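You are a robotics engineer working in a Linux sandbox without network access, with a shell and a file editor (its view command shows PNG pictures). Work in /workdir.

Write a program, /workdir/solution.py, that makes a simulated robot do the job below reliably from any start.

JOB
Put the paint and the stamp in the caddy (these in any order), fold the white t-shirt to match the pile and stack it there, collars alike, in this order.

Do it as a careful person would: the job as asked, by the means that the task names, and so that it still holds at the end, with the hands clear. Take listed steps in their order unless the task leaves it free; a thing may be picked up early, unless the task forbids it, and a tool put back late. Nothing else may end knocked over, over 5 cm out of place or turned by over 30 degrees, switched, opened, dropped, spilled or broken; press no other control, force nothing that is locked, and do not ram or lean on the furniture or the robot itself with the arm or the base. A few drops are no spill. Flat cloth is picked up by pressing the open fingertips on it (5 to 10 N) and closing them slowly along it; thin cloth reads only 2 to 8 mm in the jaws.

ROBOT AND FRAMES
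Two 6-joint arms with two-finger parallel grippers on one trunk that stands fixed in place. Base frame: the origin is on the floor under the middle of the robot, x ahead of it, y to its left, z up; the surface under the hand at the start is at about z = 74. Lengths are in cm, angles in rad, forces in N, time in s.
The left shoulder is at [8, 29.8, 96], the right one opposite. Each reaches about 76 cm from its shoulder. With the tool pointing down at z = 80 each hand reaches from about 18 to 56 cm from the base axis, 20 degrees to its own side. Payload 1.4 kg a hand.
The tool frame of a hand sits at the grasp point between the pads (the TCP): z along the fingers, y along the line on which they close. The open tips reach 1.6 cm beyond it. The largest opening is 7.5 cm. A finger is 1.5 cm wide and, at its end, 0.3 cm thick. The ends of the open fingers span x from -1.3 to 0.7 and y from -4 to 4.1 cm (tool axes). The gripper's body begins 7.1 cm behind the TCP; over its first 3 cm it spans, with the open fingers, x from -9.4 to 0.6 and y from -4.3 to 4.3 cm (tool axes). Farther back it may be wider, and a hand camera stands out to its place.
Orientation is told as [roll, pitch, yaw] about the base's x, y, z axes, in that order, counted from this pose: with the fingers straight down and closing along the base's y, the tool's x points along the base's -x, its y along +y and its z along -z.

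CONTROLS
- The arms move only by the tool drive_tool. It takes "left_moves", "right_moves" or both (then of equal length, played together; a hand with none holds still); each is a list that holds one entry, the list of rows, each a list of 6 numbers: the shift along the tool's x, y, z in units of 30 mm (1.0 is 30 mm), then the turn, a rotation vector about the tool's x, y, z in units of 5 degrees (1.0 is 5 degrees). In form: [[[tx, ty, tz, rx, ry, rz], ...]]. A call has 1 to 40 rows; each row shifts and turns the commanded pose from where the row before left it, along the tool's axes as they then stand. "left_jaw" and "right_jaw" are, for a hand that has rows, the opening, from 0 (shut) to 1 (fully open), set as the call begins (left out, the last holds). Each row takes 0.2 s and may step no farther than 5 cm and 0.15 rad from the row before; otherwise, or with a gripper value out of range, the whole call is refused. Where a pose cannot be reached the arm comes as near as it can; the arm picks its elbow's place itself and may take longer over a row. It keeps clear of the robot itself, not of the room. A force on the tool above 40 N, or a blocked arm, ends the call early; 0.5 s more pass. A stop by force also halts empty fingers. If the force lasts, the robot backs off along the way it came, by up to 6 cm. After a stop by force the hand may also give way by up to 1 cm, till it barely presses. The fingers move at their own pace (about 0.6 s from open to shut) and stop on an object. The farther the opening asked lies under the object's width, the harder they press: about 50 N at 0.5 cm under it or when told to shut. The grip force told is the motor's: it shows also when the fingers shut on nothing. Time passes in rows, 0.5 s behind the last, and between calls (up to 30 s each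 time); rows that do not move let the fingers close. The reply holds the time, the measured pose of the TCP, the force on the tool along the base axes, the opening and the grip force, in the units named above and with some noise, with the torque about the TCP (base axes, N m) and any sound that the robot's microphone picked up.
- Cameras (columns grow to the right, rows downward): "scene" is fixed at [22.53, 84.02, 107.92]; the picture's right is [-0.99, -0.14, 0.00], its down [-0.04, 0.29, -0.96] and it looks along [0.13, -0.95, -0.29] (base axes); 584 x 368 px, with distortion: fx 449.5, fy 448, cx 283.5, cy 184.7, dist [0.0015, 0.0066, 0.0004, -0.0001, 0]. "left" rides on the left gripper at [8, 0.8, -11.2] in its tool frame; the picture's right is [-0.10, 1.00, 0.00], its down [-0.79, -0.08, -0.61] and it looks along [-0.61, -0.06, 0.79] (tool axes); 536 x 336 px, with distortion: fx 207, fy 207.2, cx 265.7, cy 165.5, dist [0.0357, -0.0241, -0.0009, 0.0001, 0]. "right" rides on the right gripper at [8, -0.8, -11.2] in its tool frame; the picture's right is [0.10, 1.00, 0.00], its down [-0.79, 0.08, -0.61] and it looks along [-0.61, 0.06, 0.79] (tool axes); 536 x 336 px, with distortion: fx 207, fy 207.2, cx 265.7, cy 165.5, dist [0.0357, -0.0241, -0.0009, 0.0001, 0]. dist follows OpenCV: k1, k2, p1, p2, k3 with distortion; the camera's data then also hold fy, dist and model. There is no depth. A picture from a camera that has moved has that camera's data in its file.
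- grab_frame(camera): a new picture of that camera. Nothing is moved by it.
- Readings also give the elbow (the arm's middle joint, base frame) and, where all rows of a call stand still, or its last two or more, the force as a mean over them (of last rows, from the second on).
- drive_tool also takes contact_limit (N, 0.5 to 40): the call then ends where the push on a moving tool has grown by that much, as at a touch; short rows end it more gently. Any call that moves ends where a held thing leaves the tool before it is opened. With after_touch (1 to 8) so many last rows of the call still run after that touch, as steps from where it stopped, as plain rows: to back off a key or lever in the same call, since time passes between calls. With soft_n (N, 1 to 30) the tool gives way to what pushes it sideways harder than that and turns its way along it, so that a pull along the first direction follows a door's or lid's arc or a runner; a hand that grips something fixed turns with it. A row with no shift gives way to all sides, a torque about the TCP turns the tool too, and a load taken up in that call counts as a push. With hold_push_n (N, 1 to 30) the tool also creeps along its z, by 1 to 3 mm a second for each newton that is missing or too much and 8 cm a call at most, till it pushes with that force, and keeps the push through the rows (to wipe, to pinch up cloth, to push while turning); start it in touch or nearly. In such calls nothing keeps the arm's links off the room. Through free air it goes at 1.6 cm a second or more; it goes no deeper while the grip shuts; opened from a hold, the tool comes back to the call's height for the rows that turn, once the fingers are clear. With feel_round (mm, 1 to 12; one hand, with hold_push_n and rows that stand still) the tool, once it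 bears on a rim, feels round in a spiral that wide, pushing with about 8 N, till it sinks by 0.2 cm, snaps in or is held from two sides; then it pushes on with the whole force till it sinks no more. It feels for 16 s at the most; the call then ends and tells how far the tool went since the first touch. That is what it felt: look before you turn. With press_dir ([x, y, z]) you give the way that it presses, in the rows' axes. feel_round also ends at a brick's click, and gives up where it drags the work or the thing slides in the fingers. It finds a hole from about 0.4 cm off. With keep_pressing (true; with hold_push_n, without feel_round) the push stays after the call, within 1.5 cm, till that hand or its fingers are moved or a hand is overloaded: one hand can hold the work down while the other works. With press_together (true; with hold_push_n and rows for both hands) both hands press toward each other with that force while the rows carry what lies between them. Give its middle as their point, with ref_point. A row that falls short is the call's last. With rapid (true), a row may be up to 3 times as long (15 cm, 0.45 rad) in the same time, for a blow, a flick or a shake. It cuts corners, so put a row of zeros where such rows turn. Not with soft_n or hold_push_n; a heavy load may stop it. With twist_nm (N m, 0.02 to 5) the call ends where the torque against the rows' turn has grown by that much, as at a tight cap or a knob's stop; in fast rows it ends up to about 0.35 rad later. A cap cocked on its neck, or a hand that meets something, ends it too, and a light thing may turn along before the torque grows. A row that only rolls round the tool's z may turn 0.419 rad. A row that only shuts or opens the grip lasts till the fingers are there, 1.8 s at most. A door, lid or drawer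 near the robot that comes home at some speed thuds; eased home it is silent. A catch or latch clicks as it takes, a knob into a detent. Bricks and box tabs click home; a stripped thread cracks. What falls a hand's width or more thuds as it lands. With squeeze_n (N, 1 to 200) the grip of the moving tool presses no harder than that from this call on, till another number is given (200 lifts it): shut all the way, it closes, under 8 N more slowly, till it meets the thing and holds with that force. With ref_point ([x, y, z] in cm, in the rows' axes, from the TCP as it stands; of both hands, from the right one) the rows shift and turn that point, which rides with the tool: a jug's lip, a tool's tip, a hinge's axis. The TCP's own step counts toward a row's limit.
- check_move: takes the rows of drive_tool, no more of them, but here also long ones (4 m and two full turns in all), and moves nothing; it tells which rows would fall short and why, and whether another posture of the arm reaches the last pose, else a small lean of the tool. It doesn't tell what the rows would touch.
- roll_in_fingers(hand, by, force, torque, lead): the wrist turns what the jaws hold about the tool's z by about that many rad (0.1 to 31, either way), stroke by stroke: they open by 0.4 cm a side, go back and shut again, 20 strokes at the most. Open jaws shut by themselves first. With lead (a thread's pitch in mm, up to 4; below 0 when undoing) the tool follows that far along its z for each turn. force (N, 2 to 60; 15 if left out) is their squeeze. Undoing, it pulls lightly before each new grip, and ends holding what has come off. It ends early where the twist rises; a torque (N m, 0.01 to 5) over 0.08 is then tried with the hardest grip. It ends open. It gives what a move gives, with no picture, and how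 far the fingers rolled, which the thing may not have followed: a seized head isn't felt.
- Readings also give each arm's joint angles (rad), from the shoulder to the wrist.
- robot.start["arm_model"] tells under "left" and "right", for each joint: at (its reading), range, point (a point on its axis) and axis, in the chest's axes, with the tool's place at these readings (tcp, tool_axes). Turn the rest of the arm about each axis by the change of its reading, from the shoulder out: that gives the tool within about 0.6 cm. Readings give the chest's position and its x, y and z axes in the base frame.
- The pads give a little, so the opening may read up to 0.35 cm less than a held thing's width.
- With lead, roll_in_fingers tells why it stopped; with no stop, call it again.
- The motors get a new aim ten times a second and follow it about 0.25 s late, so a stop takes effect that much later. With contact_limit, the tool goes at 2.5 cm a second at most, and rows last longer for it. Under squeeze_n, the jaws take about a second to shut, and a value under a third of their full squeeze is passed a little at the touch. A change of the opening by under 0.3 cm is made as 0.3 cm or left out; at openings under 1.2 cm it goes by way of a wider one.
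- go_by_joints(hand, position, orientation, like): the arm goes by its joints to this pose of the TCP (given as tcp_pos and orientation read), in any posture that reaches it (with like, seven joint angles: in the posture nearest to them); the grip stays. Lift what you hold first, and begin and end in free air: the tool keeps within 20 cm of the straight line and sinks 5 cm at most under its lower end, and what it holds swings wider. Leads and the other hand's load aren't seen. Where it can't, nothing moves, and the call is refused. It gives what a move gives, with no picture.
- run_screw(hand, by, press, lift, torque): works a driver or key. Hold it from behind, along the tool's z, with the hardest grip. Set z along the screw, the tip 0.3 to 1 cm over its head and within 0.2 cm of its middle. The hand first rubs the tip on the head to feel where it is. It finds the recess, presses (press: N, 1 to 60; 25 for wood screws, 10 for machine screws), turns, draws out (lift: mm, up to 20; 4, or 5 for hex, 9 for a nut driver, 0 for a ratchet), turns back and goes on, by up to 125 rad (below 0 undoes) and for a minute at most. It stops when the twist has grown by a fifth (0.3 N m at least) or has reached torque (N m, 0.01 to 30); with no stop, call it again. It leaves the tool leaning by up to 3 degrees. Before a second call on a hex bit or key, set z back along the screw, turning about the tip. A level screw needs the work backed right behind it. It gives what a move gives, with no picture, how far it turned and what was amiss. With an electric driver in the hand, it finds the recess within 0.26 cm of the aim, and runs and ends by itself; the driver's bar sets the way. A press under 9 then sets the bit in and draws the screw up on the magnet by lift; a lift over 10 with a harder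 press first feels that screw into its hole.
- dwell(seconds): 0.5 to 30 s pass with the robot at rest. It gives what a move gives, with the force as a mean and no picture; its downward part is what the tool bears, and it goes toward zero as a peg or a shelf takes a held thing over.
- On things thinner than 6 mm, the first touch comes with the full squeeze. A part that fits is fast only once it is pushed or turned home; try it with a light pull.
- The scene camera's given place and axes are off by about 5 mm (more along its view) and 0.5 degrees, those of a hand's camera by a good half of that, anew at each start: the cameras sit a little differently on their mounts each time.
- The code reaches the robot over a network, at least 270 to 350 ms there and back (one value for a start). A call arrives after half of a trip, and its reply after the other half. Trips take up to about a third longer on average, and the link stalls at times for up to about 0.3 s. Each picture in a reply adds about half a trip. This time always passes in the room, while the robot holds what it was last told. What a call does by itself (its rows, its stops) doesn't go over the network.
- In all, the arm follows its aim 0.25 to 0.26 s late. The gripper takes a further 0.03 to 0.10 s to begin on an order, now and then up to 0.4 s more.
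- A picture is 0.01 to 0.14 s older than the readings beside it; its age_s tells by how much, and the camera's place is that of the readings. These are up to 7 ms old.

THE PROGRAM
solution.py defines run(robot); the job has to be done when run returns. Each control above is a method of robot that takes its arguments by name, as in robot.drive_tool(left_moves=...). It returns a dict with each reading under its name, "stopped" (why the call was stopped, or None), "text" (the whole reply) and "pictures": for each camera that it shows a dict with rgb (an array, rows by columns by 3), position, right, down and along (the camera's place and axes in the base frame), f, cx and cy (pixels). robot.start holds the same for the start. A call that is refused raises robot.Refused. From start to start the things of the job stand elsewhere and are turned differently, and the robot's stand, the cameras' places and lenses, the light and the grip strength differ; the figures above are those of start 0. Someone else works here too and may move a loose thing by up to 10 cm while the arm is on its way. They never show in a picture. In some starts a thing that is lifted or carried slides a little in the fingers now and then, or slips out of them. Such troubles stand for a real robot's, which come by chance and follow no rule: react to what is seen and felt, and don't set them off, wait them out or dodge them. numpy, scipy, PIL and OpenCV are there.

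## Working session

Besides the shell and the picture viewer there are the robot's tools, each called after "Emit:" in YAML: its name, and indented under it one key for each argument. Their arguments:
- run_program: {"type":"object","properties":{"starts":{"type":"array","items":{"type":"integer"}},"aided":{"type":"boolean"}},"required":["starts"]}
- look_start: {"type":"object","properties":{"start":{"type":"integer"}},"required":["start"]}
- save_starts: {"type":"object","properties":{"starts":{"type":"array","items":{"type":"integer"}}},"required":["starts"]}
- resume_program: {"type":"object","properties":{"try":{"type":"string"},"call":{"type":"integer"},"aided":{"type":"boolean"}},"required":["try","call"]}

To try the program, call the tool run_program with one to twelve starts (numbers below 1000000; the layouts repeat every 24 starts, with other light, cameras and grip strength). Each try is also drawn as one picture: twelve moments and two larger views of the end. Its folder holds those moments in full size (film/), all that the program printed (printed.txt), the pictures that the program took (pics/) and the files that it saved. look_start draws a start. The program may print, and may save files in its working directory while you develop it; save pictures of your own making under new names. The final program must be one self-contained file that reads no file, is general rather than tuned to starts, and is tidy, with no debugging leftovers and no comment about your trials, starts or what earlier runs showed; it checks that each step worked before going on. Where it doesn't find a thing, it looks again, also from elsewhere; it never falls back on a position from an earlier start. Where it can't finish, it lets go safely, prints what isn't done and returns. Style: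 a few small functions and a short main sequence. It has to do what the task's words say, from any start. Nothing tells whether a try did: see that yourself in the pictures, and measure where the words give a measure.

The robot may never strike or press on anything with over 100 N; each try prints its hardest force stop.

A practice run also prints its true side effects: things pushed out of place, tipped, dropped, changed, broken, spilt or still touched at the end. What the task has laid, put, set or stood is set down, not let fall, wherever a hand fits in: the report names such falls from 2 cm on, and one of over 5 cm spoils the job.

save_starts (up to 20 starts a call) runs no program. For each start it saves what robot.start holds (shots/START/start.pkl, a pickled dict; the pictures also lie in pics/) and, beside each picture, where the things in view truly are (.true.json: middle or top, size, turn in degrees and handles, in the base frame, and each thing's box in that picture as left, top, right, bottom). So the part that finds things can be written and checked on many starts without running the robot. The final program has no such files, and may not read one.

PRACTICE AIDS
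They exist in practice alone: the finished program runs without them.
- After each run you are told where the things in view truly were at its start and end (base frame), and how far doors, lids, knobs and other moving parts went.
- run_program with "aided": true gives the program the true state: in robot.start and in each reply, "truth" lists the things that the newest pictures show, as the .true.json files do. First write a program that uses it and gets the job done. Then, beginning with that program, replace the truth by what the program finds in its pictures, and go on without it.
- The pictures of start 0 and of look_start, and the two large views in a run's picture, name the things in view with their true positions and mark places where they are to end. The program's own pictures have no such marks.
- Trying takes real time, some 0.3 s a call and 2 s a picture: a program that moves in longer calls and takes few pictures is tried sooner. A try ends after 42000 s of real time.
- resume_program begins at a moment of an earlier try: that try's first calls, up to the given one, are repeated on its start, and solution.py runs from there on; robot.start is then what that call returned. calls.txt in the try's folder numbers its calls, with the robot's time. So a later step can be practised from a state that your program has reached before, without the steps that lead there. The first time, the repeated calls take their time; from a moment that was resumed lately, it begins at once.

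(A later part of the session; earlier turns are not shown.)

Emit:
run_program:
  starts: [72,73,76,80,81,84,85,89,75,77,79,94]
  aided: true

```text
start 72: the program ran to its end; ended at 711 s after 336 calls; force stops 0; side effects: none; picture: runs/036_start72/film.png
truly, at the start (base frame, cm): paint middle [44.8, 24.0, 78.7], turned 163.0 degrees; caddy top [38.0, 33.5, 74.4], turned -90.0 degrees; stamp middle [54.6, 10.1, 77.1], turned -127.0 degrees; white t-shirt middle [32.9, -11.3, 76.2], its own corners (two of the hem, then the upper outer ends) [[27.3, -12.0, 74.3], [33.4, -10.9, 74.2], [34.1, -18.2, 74.1], [32.2, 1.0, 74.2]], the middle of its top edge [38.3, -9.4, 74.2], 22% lying open; caddy middle [38.0, 33.5, 75.7], turned -90.0 degrees; folded yellow t-shirt middle [44.8, -33.7, 77.1], turned -68.0 degrees; folded yellow t-shirt middle [45.6, -32.9, 75.0], turned -71.0 degrees
truly, at the end (base frame, cm): paint middle [41.3, 33.0, 79.1], turned 176.0 degrees; caddy top [37.9, 34.0, 74.4], turned -89.0 degrees; stamp middle [35.0, 33.5, 77.5], turned -98.0 degrees; white t-shirt middle [40.6, 6.2, 74.7], its own corners (two of the hem, then the upper outer ends) [[43.3, 13.1, 74.5], [30.4, 29.9, 74.2], [59.9, 18.7, 74.5], [30.0, -18.6, 75.5]], the middle of its top edge [51.3, -5.4, 74.2], 64% lying open; caddy middle [37.9, 34.0, 75.7], turned -89.0 degrees; folded yellow t-shirt middle [44.8, -33.7, 77.1], turned -68.0 degrees; folded yellow t-shirt middle [45.6, -32.9, 75.0], turned -71.0 degrees
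Not done (fold_and_stack): out of wall time

start 73: the program ran to its end; ended at 749 s after 371 calls; force stops 0; side effects: none; picture: runs/036_start73/film.png
truly, at the start (base frame, cm): paint middle [33.7, 7.1, 78.7], turned 104.0 degrees; caddy top [46.5, 12.5, 74.4], turned -142.0 degrees; stamp middle [40.6, -0.3, 77.1], turned -137.0 degrees; white t-shirt middle [50.5, -17.7, 76.2], its own corners (two of the hem, then the upper outer ends) [[45.5, -20.2, 74.3], [50.9, -17.1, 74.2], [53.9, -23.8, 74.1], [45.9, -6.3, 74.2]], the middle of its top edge [55.0, -14.1, 74.2], 22% lying open; caddy middle [46.5, 12.5, 75.7], turned -142.0 degrees
truly, at the end (base frame, cm): paint middle [47.7, 9.4, 79.1], turned 118.0 degrees; caddy top [46.4, 12.8, 74.4], turned -142.0 degrees; stamp middle [44.1, 14.8, 77.5], turned -118.0 degrees; white t-shirt middle [59.0, -1.1, 75.0], its own corners (two of the hem, then the upper outer ends) [[42.0, 9.4, 75.0], [41.1, -14.9, 74.9], [65.3, -17.0, 75.1], [63.2, 19.4, 74.7]], the middle of its top edge [58.4, -2.0, 74.2], 55% lying open; folded yellow t-shirt middle [51.6, -59.0, 77.1], turned -71.0 degrees; folded yellow t-shirt middle [52.5, -57.9, 75.0], turned -74.0 degrees; caddy middle [46.4, 12.8, 75.7], turned -142.0 degrees
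Not done (fold_and_stack): out of wall time

start 76: the program ran to its end; ended at 737 s after 335 calls; force stops 0; side effects: none; picture: runs/036_start76/film.png
truly, at the start (base frame, cm): paint middle [43.5, 14.0, 78.7], turned 117.0 degrees; caddy top [56.0, 10.3, 74.4], turned -37.0 degrees; stamp middle [25.7, 8.7, 77.1], turned -156.0 degrees; white t-shirt middle [46.7, -10.8, 76.2], its own corners (two of the hem, then the upper outer ends) [[41.7, -13.2, 74.3], [47.1, -10.2, 74.2], [50.0, -17.0, 74.1], [42.2, 0.6, 74.2]], the middle of its top edge [51.2, -7.2, 74.2], 22% lying open; caddy middle [56.0, 10.3, 75.7], turned -37.0 degrees; folded yellow t-shirt middle [53.0, -40.6, 77.1], turned -56.0 degrees; folded yellow t-shirt middle [53.5, -40.1, 75.0], turned -59.0 degrees
truly, at the end (base frame, cm): paint middle [58.7, 12.5, 79.1], turned 180.0 degrees; caddy top [55.8, 10.6, 74.4], turned -35.0 degrees; stamp middle [54.9, 8.1, 77.5], turned 123.0 degrees; white t-shirt middle [59.4, -2.7, 74.9], its own corners (two of the hem, then the upper outer ends) [[41.6, 11.0, 74.6], [43.1, -19.7, 75.1], [68.6, -18.6, 77.8], [63.3, 17.9, 75.0]], the middle of its top edge [57.6, 0.8, 74.1], 56% lying open; folded yellow t-shirt middle [52.9, -40.7, 77.1], turned -56.0 degrees; folded yellow t-shirt middle [53.4, -40.1, 75.0], turned -59.0 degrees
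Not done (fold_and_stack): out of wall time

start 80: the program ran to its end; ended at 719 s after 334 calls; force stops 0; side effects: none; picture: runs/036_start80/film.png
truly, at the start (base frame, cm): paint middle [40.7, 6.8, 78.7], turned -5.0 degrees; caddy top [50.6, 13.9, 74.4], turned 15.0 degrees; stamp middle [26.0, 11.7, 77.1], turned 132.0 degrees; white t-shirt middle [30.0, -13.8, 76.2], its own corners (two of the hem, then the upper outer ends) [[24.5, -14.7, 74.3], [30.5, -13.4, 74.2], [31.4, -20.7, 74.1], [28.9, -1.6, 74.2]], the middle of its top edge [35.4, -11.7, 74.2], 22% lying open; caddy middle [50.6, 13.9, 75.7], turned 15.0 degrees
truly, at the end (base frame, cm): paint middle [51.8, 11.1, 79.1], turned -20.0 degrees; caddy top [50.2, 14.5, 74.4], turned 15.0 degrees; stamp middle [49.2, 17.0, 77.5], turned 160.0 degrees; white t-shirt middle [39.6, -0.5, 74.8], its own corners (two of the hem, then the upper outer ends) [[43.7, 3.8, 74.2], [31.3, 24.3, 74.4], [57.4, 9.1, 74.8], [31.0, -23.9, 74.2]], the middle of its top edge [49.5, -13.3, 74.2], 59% lying open; folded yellow t-shirt middle [45.2, -50.2, 77.1], turned -105.0 degrees; folded yellow t-shirt middle [46.1, -50.2, 75.0], turned -107.0 degrees
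Not done (fold_and_stack): out of wall time

start 81: the program ran to its end; ended at 749 s after 351 calls; force stops 0; side effects: none; picture: runs/036_start81/film.png
truly, at the start (base frame, cm): paint middle [34.3, 15.9, 78.7], turned 113.0 degrees; caddy top [54.1, 13.0, 74.4], turned 154.0 degrees; stamp middle [36.1, 0.7, 77.1], turned -131.0 degrees; white t-shirt middle [42.2, -17.9, 76.2], its own corners (two of the hem, then the upper outer ends) [[36.6, -18.2, 74.3], [42.8, -17.5, 74.2], [42.9, -24.9, 74.1], [42.4, -5.6, 74.2]], the middle of its top edge [47.7, -16.4, 74.2], 22% lying open; caddy middle [54.1, 13.0, 75.7], turned 154.0 degrees
truly, at the end (base frame, cm): paint middle [56.2, 15.5, 79.1], turned 179.0 degrees; caddy top [53.6, 13.1, 74.4], turned 154.0 degrees; stamp middle [52.9, 10.5, 77.5], turned -107.0 degrees; white t-shirt middle [38.0, 2.6, 74.8], its own corners (two of the hem, then the upper outer ends) [[30.4, -24.1, 74.2], [48.9, -2.0, 74.2], [27.9, 20.1, 74.1], [57.9, -4.7, 74.1]], the middle of its top edge [43.9, 15.0, 75.4], 52% lying open; folded yellow t-shirt middle [48.0, -48.6, 77.1], turned -100.0 degrees; folded yellow t-shirt middle [48.9, -48.9, 75.0], turned -103.0 degrees
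Not done (fold_and_stack): out of wall time

start 84: the program ran to its end; ended at 686 s after 320 calls; force stops 0; side effects: none; picture: runs/036_start84/film.png
truly, at the start (base frame, cm): paint middle [65.0, 15.7, 78.7], turned -5.0 degrees; caddy top [43.0, 38.5, 74.4], turned -90.0 degrees; stamp middle [36.9, 18.7, 77.1], turned -9.0 degrees; white t-shirt middle [44.1, -4.0, 76.2], its own corners (two of the hem, then the upper outer ends) [[39.3, -6.8, 74.3], [44.4, -3.4, 74.2], [48.0, -9.8, 74.1], [38.5, 7.0, 74.2]], the middle of its top edge [48.3, 0.0, 74.2], 22% lying open; caddy middle [43.0, 38.5, 75.7], turned -90.0 degrees; folded yellow t-shirt middle [38.4, -27.7, 77.1], turned -110.0 degrees; folded yellow t-shirt middle [39.3, -27.4, 75.0], turned -113.0 degrees
truly, at the end (base frame, cm): paint middle [45.7, 37.6, 79.1], turned 21.0 degrees; caddy top [42.6, 38.5, 74.4], turned -89.0 degrees; stamp middle [39.7, 38.0, 77.5], turned 26.0 degrees; white t-shirt middle [56.0, 6.8, 74.7], its own corners (two of the hem, then the upper outer ends) [[34.6, 22.1, 74.2], [37.5, -4.9, 74.2], [69.9, -14.1, 75.4], [66.1, 29.9, 75.4]], the middle of its top edge [58.0, 6.3, 74.6], 71% lying open; caddy middle [42.6, 38.5, 75.7], turned -89.0 degrees; folded yellow t-shirt middle [38.4, -27.7, 77.1], turned -110.0 degrees; folded yellow t-shirt middle [39.3, -27.4, 75.0], turned -113.0 degrees
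Not done (fold_and_stack): out of wall time

start 85: the program ran to its end; ended at 789 s after 360 calls; force stops 0; side effects: none; picture: runs/036_start85/film.png
truly, at the start (base frame, cm): paint middle [22.7, 13.7, 78.7], turned 69.0 degrees; caddy top [47.7, 16.4, 74.4], turned -70.0 degrees; stamp middle [34.7, 4.0, 77.1], turned 150.0 degrees; white t-shirt middle [30.4, -13.1, 76.2], its own corners (two of the hem, then the upper outer ends) [[24.9, -13.5, 74.3], [31.0, -12.7, 74.2], [31.3, -20.1, 74.1], [30.3, -0.8, 74.2]], the middle of its top edge [35.9, -11.5, 74.2], 22% lying open; caddy middle [47.7, 16.4, 75.7], turned -70.0 degrees
truly, at the end (base frame, cm): paint middle [50.6, 17.3, 79.1], turned 156.0 degrees; stamp middle [44.6, 15.7, 77.6], turned -166.0 degrees; white t-shirt middle [45.9, -10.8, 74.6], its own corners (two of the hem, then the upper outer ends) [[23.5, 3.3, 74.7], [23.9, -25.0, 75.1], [52.9, -28.6, 74.1], [54.2, 5.6, 74.1]], the middle of its top edge [65.2, -11.1, 74.2], 89% lying open; folded yellow t-shirt middle [30.7, -56.2, 77.1], turned -95.0 degrees; folded yellow t-shirt middle [31.7, -56.4, 75.0], turned -98.0 degrees; caddy middle [47.1, 16.8, 75.7], turned -70.0 degrees
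Not done (fold_and_stack): out of wall time

start 89: the program ran to its end; ended at 699 s after 329 calls; force stops 0; side effects: none; picture: runs/036_start89/film.png
truly, at the start (base frame, cm): paint middle [26.2, 1.0, 78.7], turned 172.0 degrees; caddy top [23.8, 14.6, 74.4], turned -68.0 degrees; stamp middle [41.1, 1.3, 77.1], turned 92.0 degrees; white t-shirt middle [41.1, -14.0, 76.2], its own corners (two of the hem, then the upper outer ends) [[35.7, -15.5, 74.3], [41.6, -13.5, 74.2], [43.3, -20.7, 74.1], [38.7, -2.0, 74.2]], the middle of its top edge [46.2, -11.3, 74.2], 22% lying open; caddy middle [23.8, 14.6, 75.7], turned -68.0 degrees; folded yellow t-shirt middle [46.3, -43.4, 77.1], turned -60.0 degrees; folded yellow t-shirt middle [46.9, -42.9, 75.0], turned -62.0 degrees
truly, at the end (base frame, cm): paint middle [25.2, 14.8, 79.1], turned -113.0 degrees; caddy top [21.9, 14.9, 74.4], turned -69.0 degrees; stamp middle [19.4, 13.7, 77.5], turned 55.0 degrees; white t-shirt middle [41.7, 9.1, 74.8], its own corners (two of the hem, then the upper outer ends) [[49.1, 9.8, 74.1], [43.4, 28.4, 74.2], [59.5, 20.9, 74.3], [28.0, -14.8, 74.7]], the middle of its top edge [49.7, -1.9, 74.2], 57% lying open; folded yellow t-shirt middle [46.3, -43.4, 77.1], turned -60.0 degrees; folded yellow t-shirt middle [46.9, -42.9, 75.0], turned -62.0 degrees; caddy middle [21.9, 14.9, 75.7], turned -69.0 degrees
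Not done (fold_and_stack): out of wall time

start 75: the program ran to its end; ended at 916 s after 440 calls; force stops 0; side effects: none; picture: runs/036_start75/film.png
truly, at the start (base frame, cm): paint middle [25.0, -18.2, 78.7], turned 130.0 degrees; caddy top [61.2, -6.7, 74.4], turned -135.0 degrees; stamp middle [37.1, -11.1, 77.1], turned -105.0 degrees; white t-shirt middle [31.0, -41.6, 76.2], its own corners (two of the hem, then the upper outer ends) [[26.4, -38.5, 74.3], [31.7, -41.6, 74.2], [27.5, -47.6, 74.1], [38.5, -31.8, 74.2]], the middle of its top edge [36.4, -43.6, 74.2], 22% lying open; folded yellow t-shirt middle [5.5, -54.9, 77.1], turned -158.0 degrees; folded yellow t-shirt middle [6.4, -55.2, 75.0], turned -160.0 degrees
truly, at the end (base frame, cm): paint middle [64.2, -8.3, 79.1], turned 3.0 degrees; caddy top [60.9, -6.8, 74.4], turned -136.0 degrees; stamp middle [58.8, -5.3, 77.5], turned -83.0 degrees; white t-shirt middle [4.5, -56.8, 79.5], its own corners (two of the hem, then the upper outer ends) [[3.5, -62.6, 78.4], [3.7, -67.2, 78.5], [8.1, -64.3, 78.4], [0.0, -59.6, 78.3]], the middle of its top edge [11.3, -67.3, 78.3], 27% lying open; folded yellow t-shirt middle [5.4, -58.2, 77.1], turned -161.0 degrees; folded yellow t-shirt middle [6.3, -58.7, 75.0], turned -159.0 degrees

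start 77: the program ran to its end; ended at 772 s after 355 calls; force stops 0; side effects: none; picture: runs/036_start77/film.png
truly, at the start (base frame, cm): paint middle [58.7, -29.8, 78.7], turned -118.0 degrees; caddy top [50.7, -20.2, 74.4], turned -131.0 degrees; stamp middle [48.9, -4.5, 77.1], turned 37.0 degrees; white t-shirt middle [28.9, -30.5, 76.2], its own corners (two of the hem, then the upper outer ends) [[23.5, -29.3, 74.3], [29.6, -30.3, 74.2], [27.8, -37.4, 74.1], [32.4, -18.7, 74.2]], the middle of its top edge [34.7, -30.5, 74.2], 22% lying open; folded yellow t-shirt middle [6.5, -51.1, 77.1], turned -128.0 degrees; folded yellow t-shirt middle [8.0, -51.3, 75.0], turned -131.0 degrees; caddy middle [50.7, -20.2, 75.7], turned -131.0 degrees
truly, at the end (base frame, cm): paint middle [53.9, -22.1, 79.1], turned -137.0 degrees; caddy top [50.3, -20.4, 74.4], turned -132.0 degrees; stamp middle [48.4, -19.0, 77.5], turned 21.0 degrees; white t-shirt middle [43.2, 0.9, 74.5], its own corners (two of the hem, then the upper outer ends) [[60.8, 8.2, 74.2], [41.0, -16.2, 75.0], [33.6, -14.3, 74.1], [54.7, 16.0, 74.1]], the middle of its top edge [51.8, -6.5, 74.2], 49% lying open; folded yellow t-shirt middle [6.5, -51.1, 77.1], turned -128.0 degrees; folded yellow t-shirt middle [8.0, -51.3, 75.0], turned -131.0 degrees; caddy middle [50.3, -20.4, 75.7], turned -132.0 degrees
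Not done (fold_and_stack): out of wall time

start 79: the program ran to its end; ended at 878 s after 508 calls; force stops 0; side effects: none; picture: runs/036_start79/film.png
truly, at the start (base frame, cm): paint middle [33.0, -22.5, 78.7], turned -42.0 degrees; caddy top [65.9, -27.4, 74.4], turned -27.0 degrees; stamp middle [49.2, -17.6, 77.1], turned -179.0 degrees; white t-shirt middle [34.8, -37.2, 76.2], its own corners (two of the hem, then the upper outer ends) [[29.3, -36.6, 74.3], [35.4, -37.0, 74.2], [34.4, -44.2, 74.1], [37.0, -25.1, 74.2]], the middle of its top edge [40.5, -36.6, 74.2], 22% lying open; folded yellow t-shirt middle [18.8, -47.7, 77.1], turned -149.0 degrees; folded yellow t-shirt middle [19.4, -48.4, 75.0], turned -152.0 degrees; caddy middle [65.9, -27.4, 75.7], turned -27.0 degrees
truly, at the end (base frame, cm): paint middle [71.2, -24.5, 79.1], turned 51.0 degrees; caddy top [69.5, -27.7, 74.4], turned -10.0 degrees; stamp middle [69.4, -30.6, 77.5], turned -150.0 degrees; white t-shirt middle [37.1, -25.7, 74.9], its own corners (two of the hem, then the upper outer ends) [[48.2, -2.9, 75.8], [60.6, -26.4, 75.4], [35.3, -49.8, 74.1], [32.9, -19.8, 74.1]], the middle of its top edge [20.5, -29.6, 74.7], 71% lying open; folded yellow t-shirt middle [18.8, -47.7, 77.1], turned -149.0 degrees; folded yellow t-shirt middle [19.4, -48.4, 75.0], turned -152.0 degrees
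Not done (make_room): the caddy could not be moved
Not done (fold_and_stack): out of wall time
Not done (return_caddy): the caddy was not found

start 94: the program ran to its end; ended at 782 s after 358 calls; force stops 0; side effects: none; picture: runs/036_start94/film.png
truly, at the start (base frame, cm): paint middle [53.1, -24.8, 78.7], turned 130.0 degrees; caddy top [42.4, -6.9, 74.4], turned 48.0 degrees; stamp middle [46.7, -27.4, 77.1], turned 51.0 degrees; white t-shirt middle [32.2, -40.0, 76.2], its own corners (two of the hem, then the upper outer ends) [[27.2, -37.6, 74.3], [32.9, -40.0, 74.2], [29.5, -46.5, 74.1], [38.3, -29.3, 74.2]], the middle of its top edge [37.8, -41.3, 74.2], 22% lying open; caddy middle [42.4, -6.9, 75.7], turned 48.0 degrees; folded yellow t-shirt middle [15.2, -57.6, 77.1], turned -129.0 degrees; folded yellow t-shirt middle [16.6, -57.8, 75.0], turned -131.0 degrees
truly, at the end (base frame, cm): paint middle [44.2, -8.8, 79.1], turned 113.0 degrees; caddy top [42.0, -5.6, 74.4], turned 39.0 degrees; stamp middle [39.5, -4.1, 77.5], turned 48.0 degrees; white t-shirt middle [55.8, -17.6, 75.5], its own corners (two of the hem, then the upper outer ends) [[52.8, -33.3, 77.9], [51.3, -18.2, 78.1], [60.7, 0.2, 75.6], [47.4, -8.0, 78.8]], the middle of its top edge [49.5, -6.3, 74.9], 35% lying open; folded yellow t-shirt middle [15.2, -57.6, 77.1], turned -129.0 degrees; folded yellow t-shirt middle [16.6, -57.8, 75.0], turned -131.0 degrees
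Not done (fold_and_stack): out of wall time
```

```bash
cd /workdir/runs; for d in 036_start*; do echo "=== $d"; grep -E "^(LIE|LENGTH|MISSED|PLAN|HALVED|PACKET|   hold|spread|Trace|fold pinch)" $d/log.txt | cut -c1-150; done | head -c 29000
```

```text
=== 036_start72
LIE 0 area 330.875 face True flaw inf cuffs False ready False
LENGTH 39.96133818290754
LENGTH 45.66197355696414
spread [30.  8.] 3.14 -1 0.4
LIE 1 area 853.375 face True flaw 3.97 cuffs False ready False
   hold [] [53.94 14.65] [ 45.74 -13.86] 0.3
spread [24. 10.] 3.14 -1 2.9
LIE 2 area 1306.5 face False flaw 0.92 cuffs False ready False
   hold ['BY_SLEEVES'] [23.24 -5.42] [60.94  8.7 ] 0.1
spread [66.  6.] 0.0 1 1.1
LIE 3 area 1030.5625 face False flaw 0.32 cuffs False ready False
   hold ['BY_SLEEVES'] [ 65.6 -12. ] [67.89 28.74] -1.32
   hold ['TO_SWAP'] [67.89 28.74] [ 65.6 -12. ] 0.16
spread [42. -2.] 4.71 1 3.6
LIE 4 area 692.8125 face False flaw 4.67 cuffs True ready False
   hold ['BY_SLEEVES'] [23.67 -0.86] [60.9  -0.97] 0.12
spread [66.  6.] 0.0 1 1.1
LIE 5 area 1156.3125 face False flaw 1.34 cuffs False ready False
   hold ['BY_SLEEVES'] [65.85 -9.8 ] [67.73 25.05] -1.11
   hold ['TO_SWAP'] [67.73 25.05] [65.85 -9.8 ] 0.1
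spread [42. -2.] 4.71 1 3.6
LIE 6 area 937.3125 face False flaw 1.98 cuffs True ready False
LENGTH 49.889799784486456
spread [30.  8.] 3.14 -1 0.5
LIE 7 area 955.5625 face False flaw 2.22 cuffs False ready False
=== 036_start73
LIE 0 area 341.0625 face False flaw inf cuffs False ready False
LENGTH 31.934271311447482
LENGTH 43.29831051201972
LENGTH 46.08403929452317
spread [32.  0.] 3.14 -1 0.5
LIE 1 area 868.75 face False flaw 3.11 cuffs False ready False
   hold [] [39.82 23.11] [56.96 -2.3 ] 0.15
spread [ 26. -10.] 3.14 -1 5.5
LIE 2 area 906.25 face True flaw 1.23 cuffs False ready False
   hold ['BY_SLEEVES'] [ 27.94 -24.86] [27.65 10.82] -0.04
   hold ['TO_SWAP'] [27.65 10.82] [ 27.94 -24.86] 0.26
spread [42. -2.] 4.19 -1 6.7
LIE 3 area 834.0 face True flaw 3.58 cuffs True ready False
   hold ['BY_SLEEVES'] [59.13 -8.96] [28.38 10.88] 0.02
spread [68.  0.] 0.0 1 1.3
LIE 4 area 1039.9375 face True flaw 0.8 cuffs False ready True
PLAN side 1 held -1 collar 1 pile [ 42. -14.] crease [28. 20.] 3.141592653589793 [  5.7   2.2   2.7   7.  200. ]
MISSED the left hand fell short
LIE 0 area 1043.125 face True flaw 0.82 cuffs False ready False
   hold ['BY_SLEEVES'] [67.53 16.25] [ 68.04 -19.49] 0.13
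spread [68.  0.] 0.0 1 1.3
LIE 1 area 993.5625 face True flaw 1.21 cuffs False ready False
   hold ['BY_SLEEVES'] [67.54 19.37] [ 68.27 -18.33] 0.22
spread [68.  0.] 0.0 1 1.3
LIE 2 area 962.875 face True flaw 1.21 cuffs False ready False
   hold ['BY_SLEEVES'] [66.89 17.87] [ 66.12 -19.56] 0.16
spread [68.  0.] 0.0 1 1.3
LIE 3 area 963.0 face True flaw 1.5 cuffs False ready False
=== 036_start75
LIE 0 area 323.75 face True flaw inf cuffs False ready False
LENGTH 41.15701890060616
LENGTH 47.598702810827234
spread [ 62. -20.] 0.0 1 2.1
LIE 1 area 904.0 face False flaw 3.75 cuffs False ready False
   hold [] [54.   -1.22] [ 37.81 -20.43] 0.22
spread [ 30. -28.] 3.49 -1 5.9
LIE 2 area 1282.625 face False flaw 1.03 cuffs False ready False
   hold ['BY_SLEEVES'] [41.58 -2.05] [ 35.73 -40.72] 0.44
spread [ 64. -22.] 0.0 1 4.2
LIE 3 area 1141.5 face False flaw 0.33 cuffs False ready False
   hold ['BY_SLEEVES'] [ 63.61 -45.39] [64.63 -2.88] -2.2
   hold ['TO_SWAP'] [64.63 -2.88] [ 63.61 -45.39] -0.04
   hold ['BY_HEM'] [ 34.4  -36.53] [35.79 -8.34] -0.35
   hold ['BY_HEM'] [35.79 -8.34] [ 34.4  -36.53] 0.27
spread [ 28. -32.] 3.49 -1 3.4
LIE 4 area 1350.6875 face True flaw 0.8 cuffs False ready True
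   hold ['BY_SLEEVES'] [55.64 -5.8 ] [ 64.9  -38.58] 0.12
spread [ 64. -22.] 0.0 1 4.2
LIE 5 area 1210.0625 face True flaw 0.64 cuffs False ready True
PLAN side 1 held -1 collar -1 pile [ 38. -38.] crease [36.  6.] 2.443460952792061 [ 4.7  5.3  3.3 10.  38. ]
HALVED [37.3   6.79] 2.3597632828049315 depths [19.76 18.75 17.62 15.77] width 35.70866505092293 print [-6.34  0.82] area 678.75
LIE 0 area 688.125 face True flaw 5.79 cuffs True ready False
   hold ['BY_SLEEVES'] [56.81 12.68] [ 30.98 -12.6 ] 0.23
spread [ 64. -22.] 0.0 1 4.2
LIE 1 area 1093.5625 face True flaw 0.62 cuffs False ready True
PLAN side 1 held -1 collar -1 pile [ 38. -38.] crease [36.  6.] 2.443460952792061 [ 4.7  5.5  3.3 10.  42. ]
HALVED [37.    6.46] 2.362992822189828 depths [20.79 21.41 18.8  17.56] width 34.47186077420764 print [-7.81  0.3 ] area 740.75
fold pinch 0.10102384564522023
PACKET [-12.3   10.97  -9.     8.43] size [23.27 17.43] out [0.69 0.34 0.37 0.07] print [-3.16  0.8 ] area 386.5625 fill 0.9528817810950797 pile [ 37.
=== 036_start76
LIE 0 area 335.8125 face False flaw inf cuffs False ready False
LENGTH 31.731339358977294
MISSED the left hand fell short
LIE 1 area 298.9375 face False flaw 12.4 cuffs False ready False
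LENGTH 41.20790661482306
LENGTH 45.87297191193012
spread [30.  2.] 3.14 -1 0.3
LIE 2 area 1121.0 face True flaw 2.22 cuffs False ready False
   hold ['BY_SLEEVES'] [30.05 21.67] [63.14 -8.19] 0.15
spread [66.  2.] 0.0 1 1.1
LIE 3 area 1057.125 face True flaw 0.54 cuffs False ready True
PLAN side 1 held -1 collar 1 pile [ 42. -16.] crease [26. 20.] 3.141592653589793 [  3.5   2.2   4.1   4.  272. ]
HALVED [25.55 17.58] 3.164855097403368 depths [20.55 21.62 16.4  19.02] width 37.28062730312223 print [-7.38 -1.85] area 777.3125
LIE 0 area 795.6875 face True flaw 4.87 cuffs True ready False
   hold ['BY_SLEEVES'] [36.92 39.43] [32.63 -0.23] 0.54
spread [66.  2.] 0.0 1 1.1
LIE 1 area 1043.75 face True flaw 0.75 cuffs False ready True
PLAN side 1 held -1 collar 1 pile [ 42. -16.] crease [26. 20.] 3.141592653589793 [  3.5   2.2   4.1   4.  281. ]
HALVED [25.14 17.16] 3.1263838908447057 depths [20.48 20.51 20.07 20.16] width 36.76856209030152 print [-6.06 -1.39] area 737.0625
LIE 0 area 755.25 face True flaw 3.81 cuffs True ready False
   hold ['BY_SLEEVES'] [37.59 38.01] [29.88 -0.86] 0.5
spread [66.  2.] 0.0 1 1.1
LIE 1 area 984.0 face True flaw 1.23 cuffs False ready False
=== 036_start77
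LIE 0 area 321.875 face True flaw inf cuffs False ready False
LENGTH 38.370191923878295
LENGTH 42.07187023722692
LENGTH 37.07675818060142
LENGTH 54.13620295489468
spread [ 62. -22.] 0.0 1 2.2
LIE 1 area 877.625 face True flaw 4.24 cuffs False ready False
   hold [] [ 41.38 -18.21] [ 49.89 -47.13] 0.22
spread [32. 10.] 2.44 -1 77.2
LIE 2 area 1108.375 face False flaw 3.44 cuffs False ready False
   hold [] [ 34.08 -14.45] [ 62.87 -18.41] 0.11
spread [ 30. -28.] 3.49 -1 5.9
LIE 3 area 1200.6875 face False flaw 1.42 cuffs False ready False
   hold ['BY_SLEEVES'] [35.06 -3.81] [ 33.76 -39.96] 0.38
spread [ 64. -20.] 0.0 1 3.3
LIE 4 area 882.8125 face False flaw 1.91 cuffs False ready False
   hold [] [45.9   3.99] [ 40.18 -23.02] 0.23
spread [ 30. -28.] 3.49 -1 5.7
LIE 5 area 1307.4375 face True flaw 0.68 cuffs False ready True
   hold ['BY_SLEEVES'] [52.14 -0.41] [ 67.03 -33.05] 0.14
spread [ 64. -20.] 0.0 1 3.3
LIE 6 area 1352.8125 face True flaw 0.47 cuffs False ready True
PLAN side 1 held -1 collar -1 pile [ 54. -26.] crease [36.  6.] 2.443460952792061 [  6.9   5.4   0.9 102.   58. ]
HALVED [37.74  6.74] 2.3561943908655225 depths [19.8  18.03 19.09 15.38] width 35.88566923301045 print [-6.22  1.07] area 680.5
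LIE 0 area 690.8125 face True flaw 5.38 cuffs True ready False
=== 036_start79
LIE 0 area 322.6875 face False flaw inf cuffs False ready False
LENGTH 35.09287050659671
LENGTH 39.490533351564956
LENGTH 38.98388811900498
LENGTH 45.518681879141354
spread [ 62. -26.] 0.0 1 4.4
LIE 1 area 761.6875 face True flaw 4.58 cuffs False ready False
   hold [] [ 45.52 -17.69] [ 52.98 -47.29] 0.12
spread [32.  8.] 2.44 -1 150.4
LIE 2 area 1014.5625 face False flaw 3.16 cuffs False ready False
   hold [] [ 33.64 -17.74] [ 62.74 -21.06] 0.1
spread [ 34. -38.] 3.84 -1 14.7
LIE 3 area 1274.625 face True flaw 2.35 cuffs False ready False
   hold ['BY_SLEEVES'] [35.08 -3.34] [ 64.88 -26.6 ] -0.19
   hold ['TO_SWAP'] [ 64.88 -26.6 ] [35.08 -3.34] -0.98
   hold ['BY_HEM'] [ 23.82 -25.49] [ 42.05 -47.31] 0.04
spread [ 30. -38.] 3.67 -1 10.8
LIE 4 area 1031.625 face False flaw 1.89 cuffs False ready False
   hold ['BY_SLEEVES'] [48.55 -4.99] [ 21.19 -25.72] 0.12
spread [ 62. -26.] 0.0 1 8.3
MISSED the left hand fell short
LIE 5 area 153.3125 face False flaw inf cuffs False ready False
MISSED the right hand fell short
LIE 6 area 152.8125 face False flaw inf cuffs False ready False
=== 036_start80
LIE 0 area 325.75 face True flaw inf cuffs False ready False
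LENGTH 38.53879126878639
LENGTH 51.61688200958618
spread [30.  0.] 3.14 -1 0.3
LIE 1 area 1019.6875 face False flaw 2.94 cuffs False ready False
   hold ['BY_SLEEVES'] [ 29.22 -24.43] [58.12 10.73] -0.05
   hold ['TO_SWAP'] [58.12 10.73] [ 29.22 -24.43] 0.13
spread [42. -2.] 4.71 1 3.1
LIE 2 area 712.25 face False flaw 5.07 cuffs True ready False
   hold ['BY_SLEEVES'] [24.03 -0.85] [60.56 -1.15] 0.11
spread [66.  0.] 0.0 1 0.7
LIE 3 area 1073.8125 face False flaw 0.39 cuffs False ready False
   hold ['BY_SLEEVES'] [ 66.08 -23.71] [68.02 19.4 ] -0.88
   hold ['TO_SWAP'] [68.02 19.4 ] [ 66.08 -23.71] 0.11
spread [42. -2.] 4.71 1 3.6
LIE 4 area 718.125 face False flaw 3.66 cuffs True ready False
   hold ['BY_SLEEVES'] [21.86 -3.26] [60.02 -0.47] 0.1
spread [66.  0.] 0.0 1 0.7
LIE 5 area 1064.3125 face False flaw 0.55 cuffs False ready False
   hold ['BY_SLEEVES'] [ 64.89 -22.22] [68.53 19.96] -0.78
   hold ['TO_SWAP'] [68.53 19.96] [ 64.89 -22.22] 0.13
spread [42. -2.] 4.71 1 3.6
LIE 6 area 737.375 face False flaw 4.17 cuffs True ready False
LENGTH 48.80799199351601
spread [30.  0.] 3.14 -1 0.3
LIE 7 area 942.0625 face False flaw 2.61 cuffs False ready False
=== 036_start81
LIE 0 area 327.5625 face True flaw inf cuffs False ready False
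LENGTH 38.93421132769749
LENGTH 49.47413153501981
spread [30.  0.] 3.14 -1 0.3
LIE 1 area 1024.125 face False flaw 2.73 cuffs False ready False
   hold ['BY_SLEEVES'] [ 29.94 -20.83] [57.66 11.64] -0.05
   hold ['TO_SWAP'] [57.66 11.64] [ 29.94 -20.83] 0.19
spread [42. -2.] 4.71 1 3.1
LIE 2 area 801.5625 face False flaw 3.53 cuffs True ready False
   hold ['BY_SLEEVES'] [22.71 -2.12] [60.8  -1.27] 0.1
spread [66.  0.] 0.0 1 0.6
LIE 3 area 1092.25 face False flaw 0.42 cuffs False ready False
   hold ['BY_SLEEVES'] [ 66.04 -21.32] [64.99 23.07] -0.86
   hold ['TO_SWAP'] [64.99 23.07] [ 66.04 -21.32] 0.16
spread [42.  2.] 1.57 1 3.6
LIE 4 area 800.25 face False flaw 3.58 cuffs True ready False
   hold ['BY_SLEEVES'] [60.83  0.59] [19.    5.38] 0.09
spread [66.  0.] 0.0 1 0.6
LIE 5 area 1166.625 face False flaw 0.52 cuffs False ready False
   hold ['BY_SLEEVES'] [ 67.15 -23.34] [66.42 21.  ] -1.03
   hold ['TO_SWAP'] [66.42 21.  ] [ 67.15 -23.34] 0.13
spread [42.  2.] 1.57 1 3.6
LIE 6 area 668.0625 face False flaw 5.38 cuffs True ready False
LENGTH 43.77472084763531
LENGTH 48.03498071084081
spread [30.  0.] 3.14 -1 0.3
LIE 7 area 816.9375 face False flaw 3.22 cuffs False ready False
=== 036_start84
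LIE 0 area 335.5625 face False flaw inf cuffs False ready False
LENGTH 33.154984109858404
LENGTH 29.84528254917047
LENGTH 44.74467342900266
LENGTH 47.72079434847393
spread [64. 10.] 0.0 1 0.9
LIE 1 area 857.4375 face False flaw 3.1 cuffs False ready False
   hold ['BY_SLEEVES'] [41.95 24.97] [ 65.84 -10.52] 0.17
spread [66.  8.] 0.0 1 1.2
LIE 2 area 1107.1875 face False flaw 0.44 cuffs False ready False
   hold ['BY_SLEEVES'] [ 65.43 -11.02] [65.54 31.57] -1.32
   hold ['TO_SWAP'] [65.54 31.57] [ 65.43 -11.02] 0.15
spread [42. -2.] 4.71 1 3.6
LIE 3 area 653.0625 face False flaw 5.65 cuffs True ready False
   hold ['BY_SLEEVES'] [23.39 -0.23] [61.98 -1.74] 0.16
spread [66.  8.] 0.0 1 1.2
LIE 4 area 1131.875 face False flaw 0.84 cuffs False ready False
   hold ['BY_SLEEVES'] [65.96 -8.86] [65.45 30.02] -1.22
   hold ['TO_SWAP'] [65.45 30.02] [65.96 -8.86] 0.15
spread [42. -2.] 4.71 1 3.7
LIE 5 area 748.625 face False flaw 4.14 cuffs True ready False
   hold ['BY_SLEEVES'] [23.79 -1.06] [61.78  1.32] 0.15
spread [66.  8.] 0.0 1 1.2
LIE 6 area 1104.25 face False flaw 0.4 cuffs False ready False
=== 036_start85
LIE 0 area 327.8125 face True flaw inf cuffs False ready False
LENGTH 38.95210045014479
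LENGTH 43.077881127905044
LENGTH 48.63825481231875
spread [30.  0.] 3.14 -1 0.3
LIE 1 area 1158.75 face True flaw 0.41 cuffs False ready False
   hold ['BY_SLEEVES'] [ 30.78 -20.14] [30.16 20.15] -0.13
   hold ['TO_SWAP'] [30.16 20.15] [ 30.78 -20.14] 0.37
spread [42.  2.] 1.57 1 3.6
LIE 2 area 768.6875 face False flaw 3.89 cuffs True ready False
   hold ['BY_SLEEVES'] [61.59  1.25] [23.33  0.89] 0.1
spread [66.  0.] 0.0 1 0.6
LIE 3 area 1105.875 face True flaw 0.79 cuffs False ready True
PLAN side 1 held -1 collar 1 pile [ 36. -16.] crease [28. 18.] 3.141592653589793 [  5.1   1.2   3.2   0.  177. ]
MISSED the right hand fell short
LIE 0 area 1103.6875 face True flaw 0.79 cuffs False ready True
   hold ['BY_SLEEVES'] [70.39 13.57] [ 65.76 -20.16] 0.11
spread [66.  0.] 0.0 1 0.6
LIE 1 area 1134.3125 face True flaw 1.29 cuffs False ready False
   hold ['BY_SLEEVES'] [65.23 15.38] [ 68.8  -17.97] 0.17
spread [66.  0.] 0.0 1 0.6
LIE 2 area 1113.1875 face True flaw 1.51 cuffs False ready False
   hold [] [34.72 11.88] [ 33.03 -14.86] 0.19
spread [ 24. -10.] 3.14 -1 2.9
LIE 3 area 1361.1875 face True flaw 0.4 cuffs False ready True
=== 036_start89
LIE 0 area 332.875 face False flaw inf cuffs False ready False
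LENGTH 40.19424872372298
LENGTH 40.64063719227182
LENGTH 51.13261320893521
spread [32.  8.] 2.97 -1 1.0
LIE 1 area 956.3125 face True flaw 3.98 cuffs False ready False
   hold [] [58.26 12.76] [ 46.17 -16.03] 0.17
spread [28. 18.] 2.97 -1 6.5
LIE 2 area 1250.1875 face False flaw 1.63 cuffs False ready False
   hold ['BY_SLEEVES'] [25.95  2.66] [66.37 12.37] -0.35
   hold ['TO_SWAP'] [66.37 12.37] [25.95  2.66] 0.1
spread [42.  4.] 1.57 -1 3.4
LIE 3 area 745.9375 face False flaw 3.93 cuffs True ready False
   hold ['BY_SLEEVES'] [23.36  5.1 ] [59.77  2.19] 0.1
spread [68. -6.] 0.0 1 1.9
LIE 4 area 1074.375 face False flaw 0.45 cuffs False ready False
   hold ['BY_SLEEVES'] [ 67.95 -24.58] [67.3  14.79] -0.96
   hold ['TO_SWAP'] [67.3  14.79] [ 67.95 -24.58] 0.1
spread [42.  2.] 1.57 1 3.7
LIE 5 area 766.125 face False flaw 3.59 cuffs True ready False
   hold ['BY_SLEEVES'] [60.09  0.79] [25.46  0.94] 0.12
spread [68. -6.] 0.0 1 1.9
LIE 6 area 1132.5625 face False flaw 0.71 cuffs False ready False
LENGTH 46.47191243742903
LENGTH 48.44311365536684
spread [32.  8.] 2.97 -1 1.0
LIE 7 area 891.8125 face False flaw 3.04 cuffs False ready False
=== 036_start94
LIE 0 area 318.6875 face True flaw inf cuffs False ready False
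LENGTH 38.9241177663189
LENGTH 45.66854579829103
spread [ 62. -20.] 0.0 1 2.2
LIE 1 area 769.0625 face True flaw 3.96 cuffs False ready False
   hold [] [ 45.27 -10.47] [ 52.49 -39.48] 0.15
spread [32. 10.] 2.44 -1 73.6
LIE 2 area 1201.3125 face True flaw 2.68 cuffs False ready False
   hold ['BY_SLEEVES'] [ 59.38 -19.06] [26.56 -7.1 ] -0.22
   hold ['TO_SWAP'] [26.56 -7.1 ] [ 59.38 -19.06] 0.11
MISSED the left hand fell short
LIE 3 area 1208.0625 face True flaw 2.6 cuffs False ready False
   hold ['BY_SLEEVES'] [ 59.7  -18.89] [26.83 -6.94] -0.22
   hold ['TO_SWAP'] [26.83 -6.94] [ 59.7  -18.89] 0.1
MISSED the left hand fell short
LIE 4 area 1203.75 face True flaw 2.6 cuffs False ready False
   hold ['BY_SLEEVES'] [ 59.65 -18.97] [26.84 -6.93] -0.23
   hold ['TO_SWAP'] [26.84 -6.93] [ 59.65 -18.97] 0.12
spread [42. -6.] 1.92 1 5.3
LIE 5 area 877.5 face False flaw 2.92 cuffs True ready False
   hold ['BY_SLEEVES'] [60.24  0.24] [ 22.85 -17.62] 0.13
spread [ 64. -20.] 0.0 1 3.3
MISSED the left hand fell short
LIE 6 area 454.8125 face False flaw 6.81 cuffs False ready False
LENGTH 45.49130651880654
LENGTH 39.096699781713994
LENGTH 42.26249456950623
LENGTH 45.41598163013815
spread [ 62. -20.] 0.0 1 2.1
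LIE 7 area 895.25 face True flaw 2.64 cuffs False ready False
```

```bash
cd /workdir/dev; cat mo.py
```

```text
import cv2,glob,sys,re,numpy as np
# mo.py cols scale glob... : pictures in call order, cropped round their middle
n=int(sys.argv[1]); s=float(sys.argv[2]); T=[]
for g in sys.argv[3:]:
    for f in sorted(glob.glob('/workdir/runs/'+g),key=lambda f:(f.split('/')[3],int(re.findall(r'\d+',f.split('/')[-1])[0]))):
        im=cv2.imread(f)
        if im.shape[0]==im.shape[1]: im=im[28:-28,28:-28].copy()
        cv2.putText(im,f.split('start')[1][:-4],(3,14),0,.5,(255,255,255),1); T.append(im)
T+=[0*T[0]]*(-len(T)%n)
cv2.imwrite('/workdir/dev/v.png',cv2.resize(np.vstack([np.hstack(T[i:i+n]) for i in range(0,len(T),n)]),None,fx=s,fy=s,interpolation=cv2.INTER_AREA))
```

```bash
cd /workdir/dev; python3 mo.py 8 0.85 '036_start72/o*.png' '036_start80/o*.png' '036_start81/o*.png' '036_start89/o*.png'
```

```text
(no output)
```

View /workdir/dev/v.png

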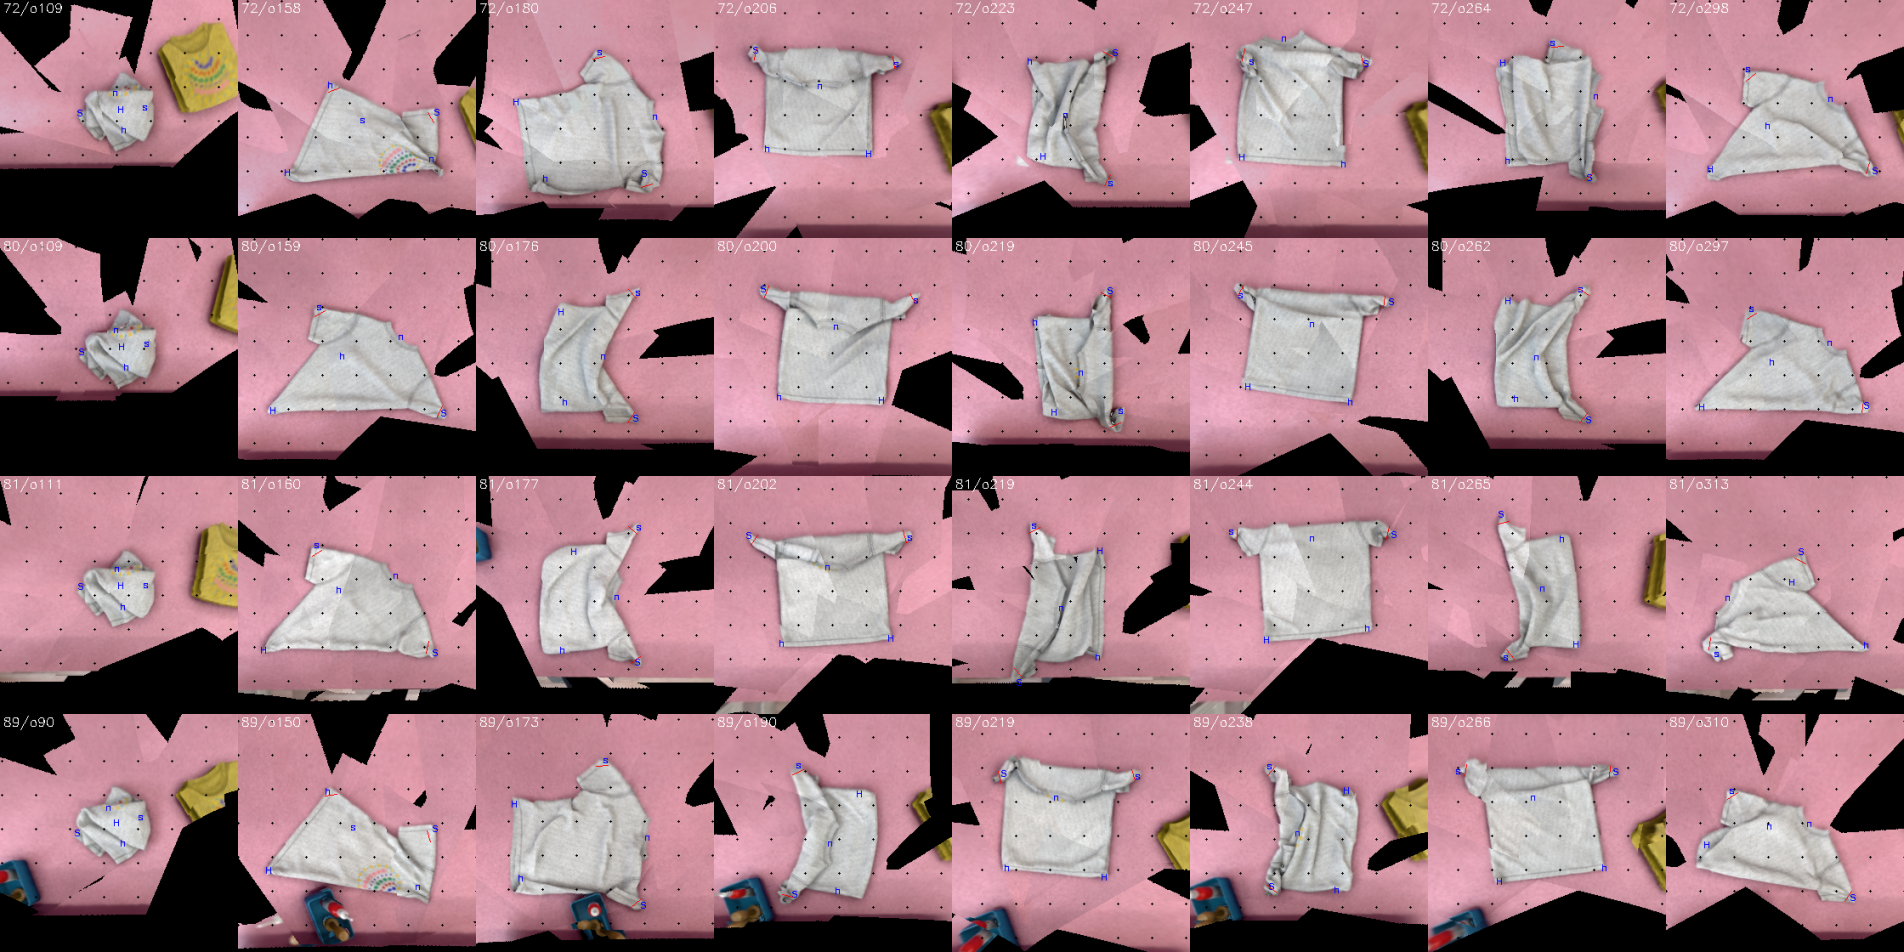

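```bash
cd /workdir/dev; python3 mo.py 9 0.75 '036_start73/[oh]*.png' '036_start85/[oh]*.png' '036_start76/[oh]*.png' '036_start75/[ohk]*.png' '036_start77/[oh]*.png'
```

```text
(no output)
```

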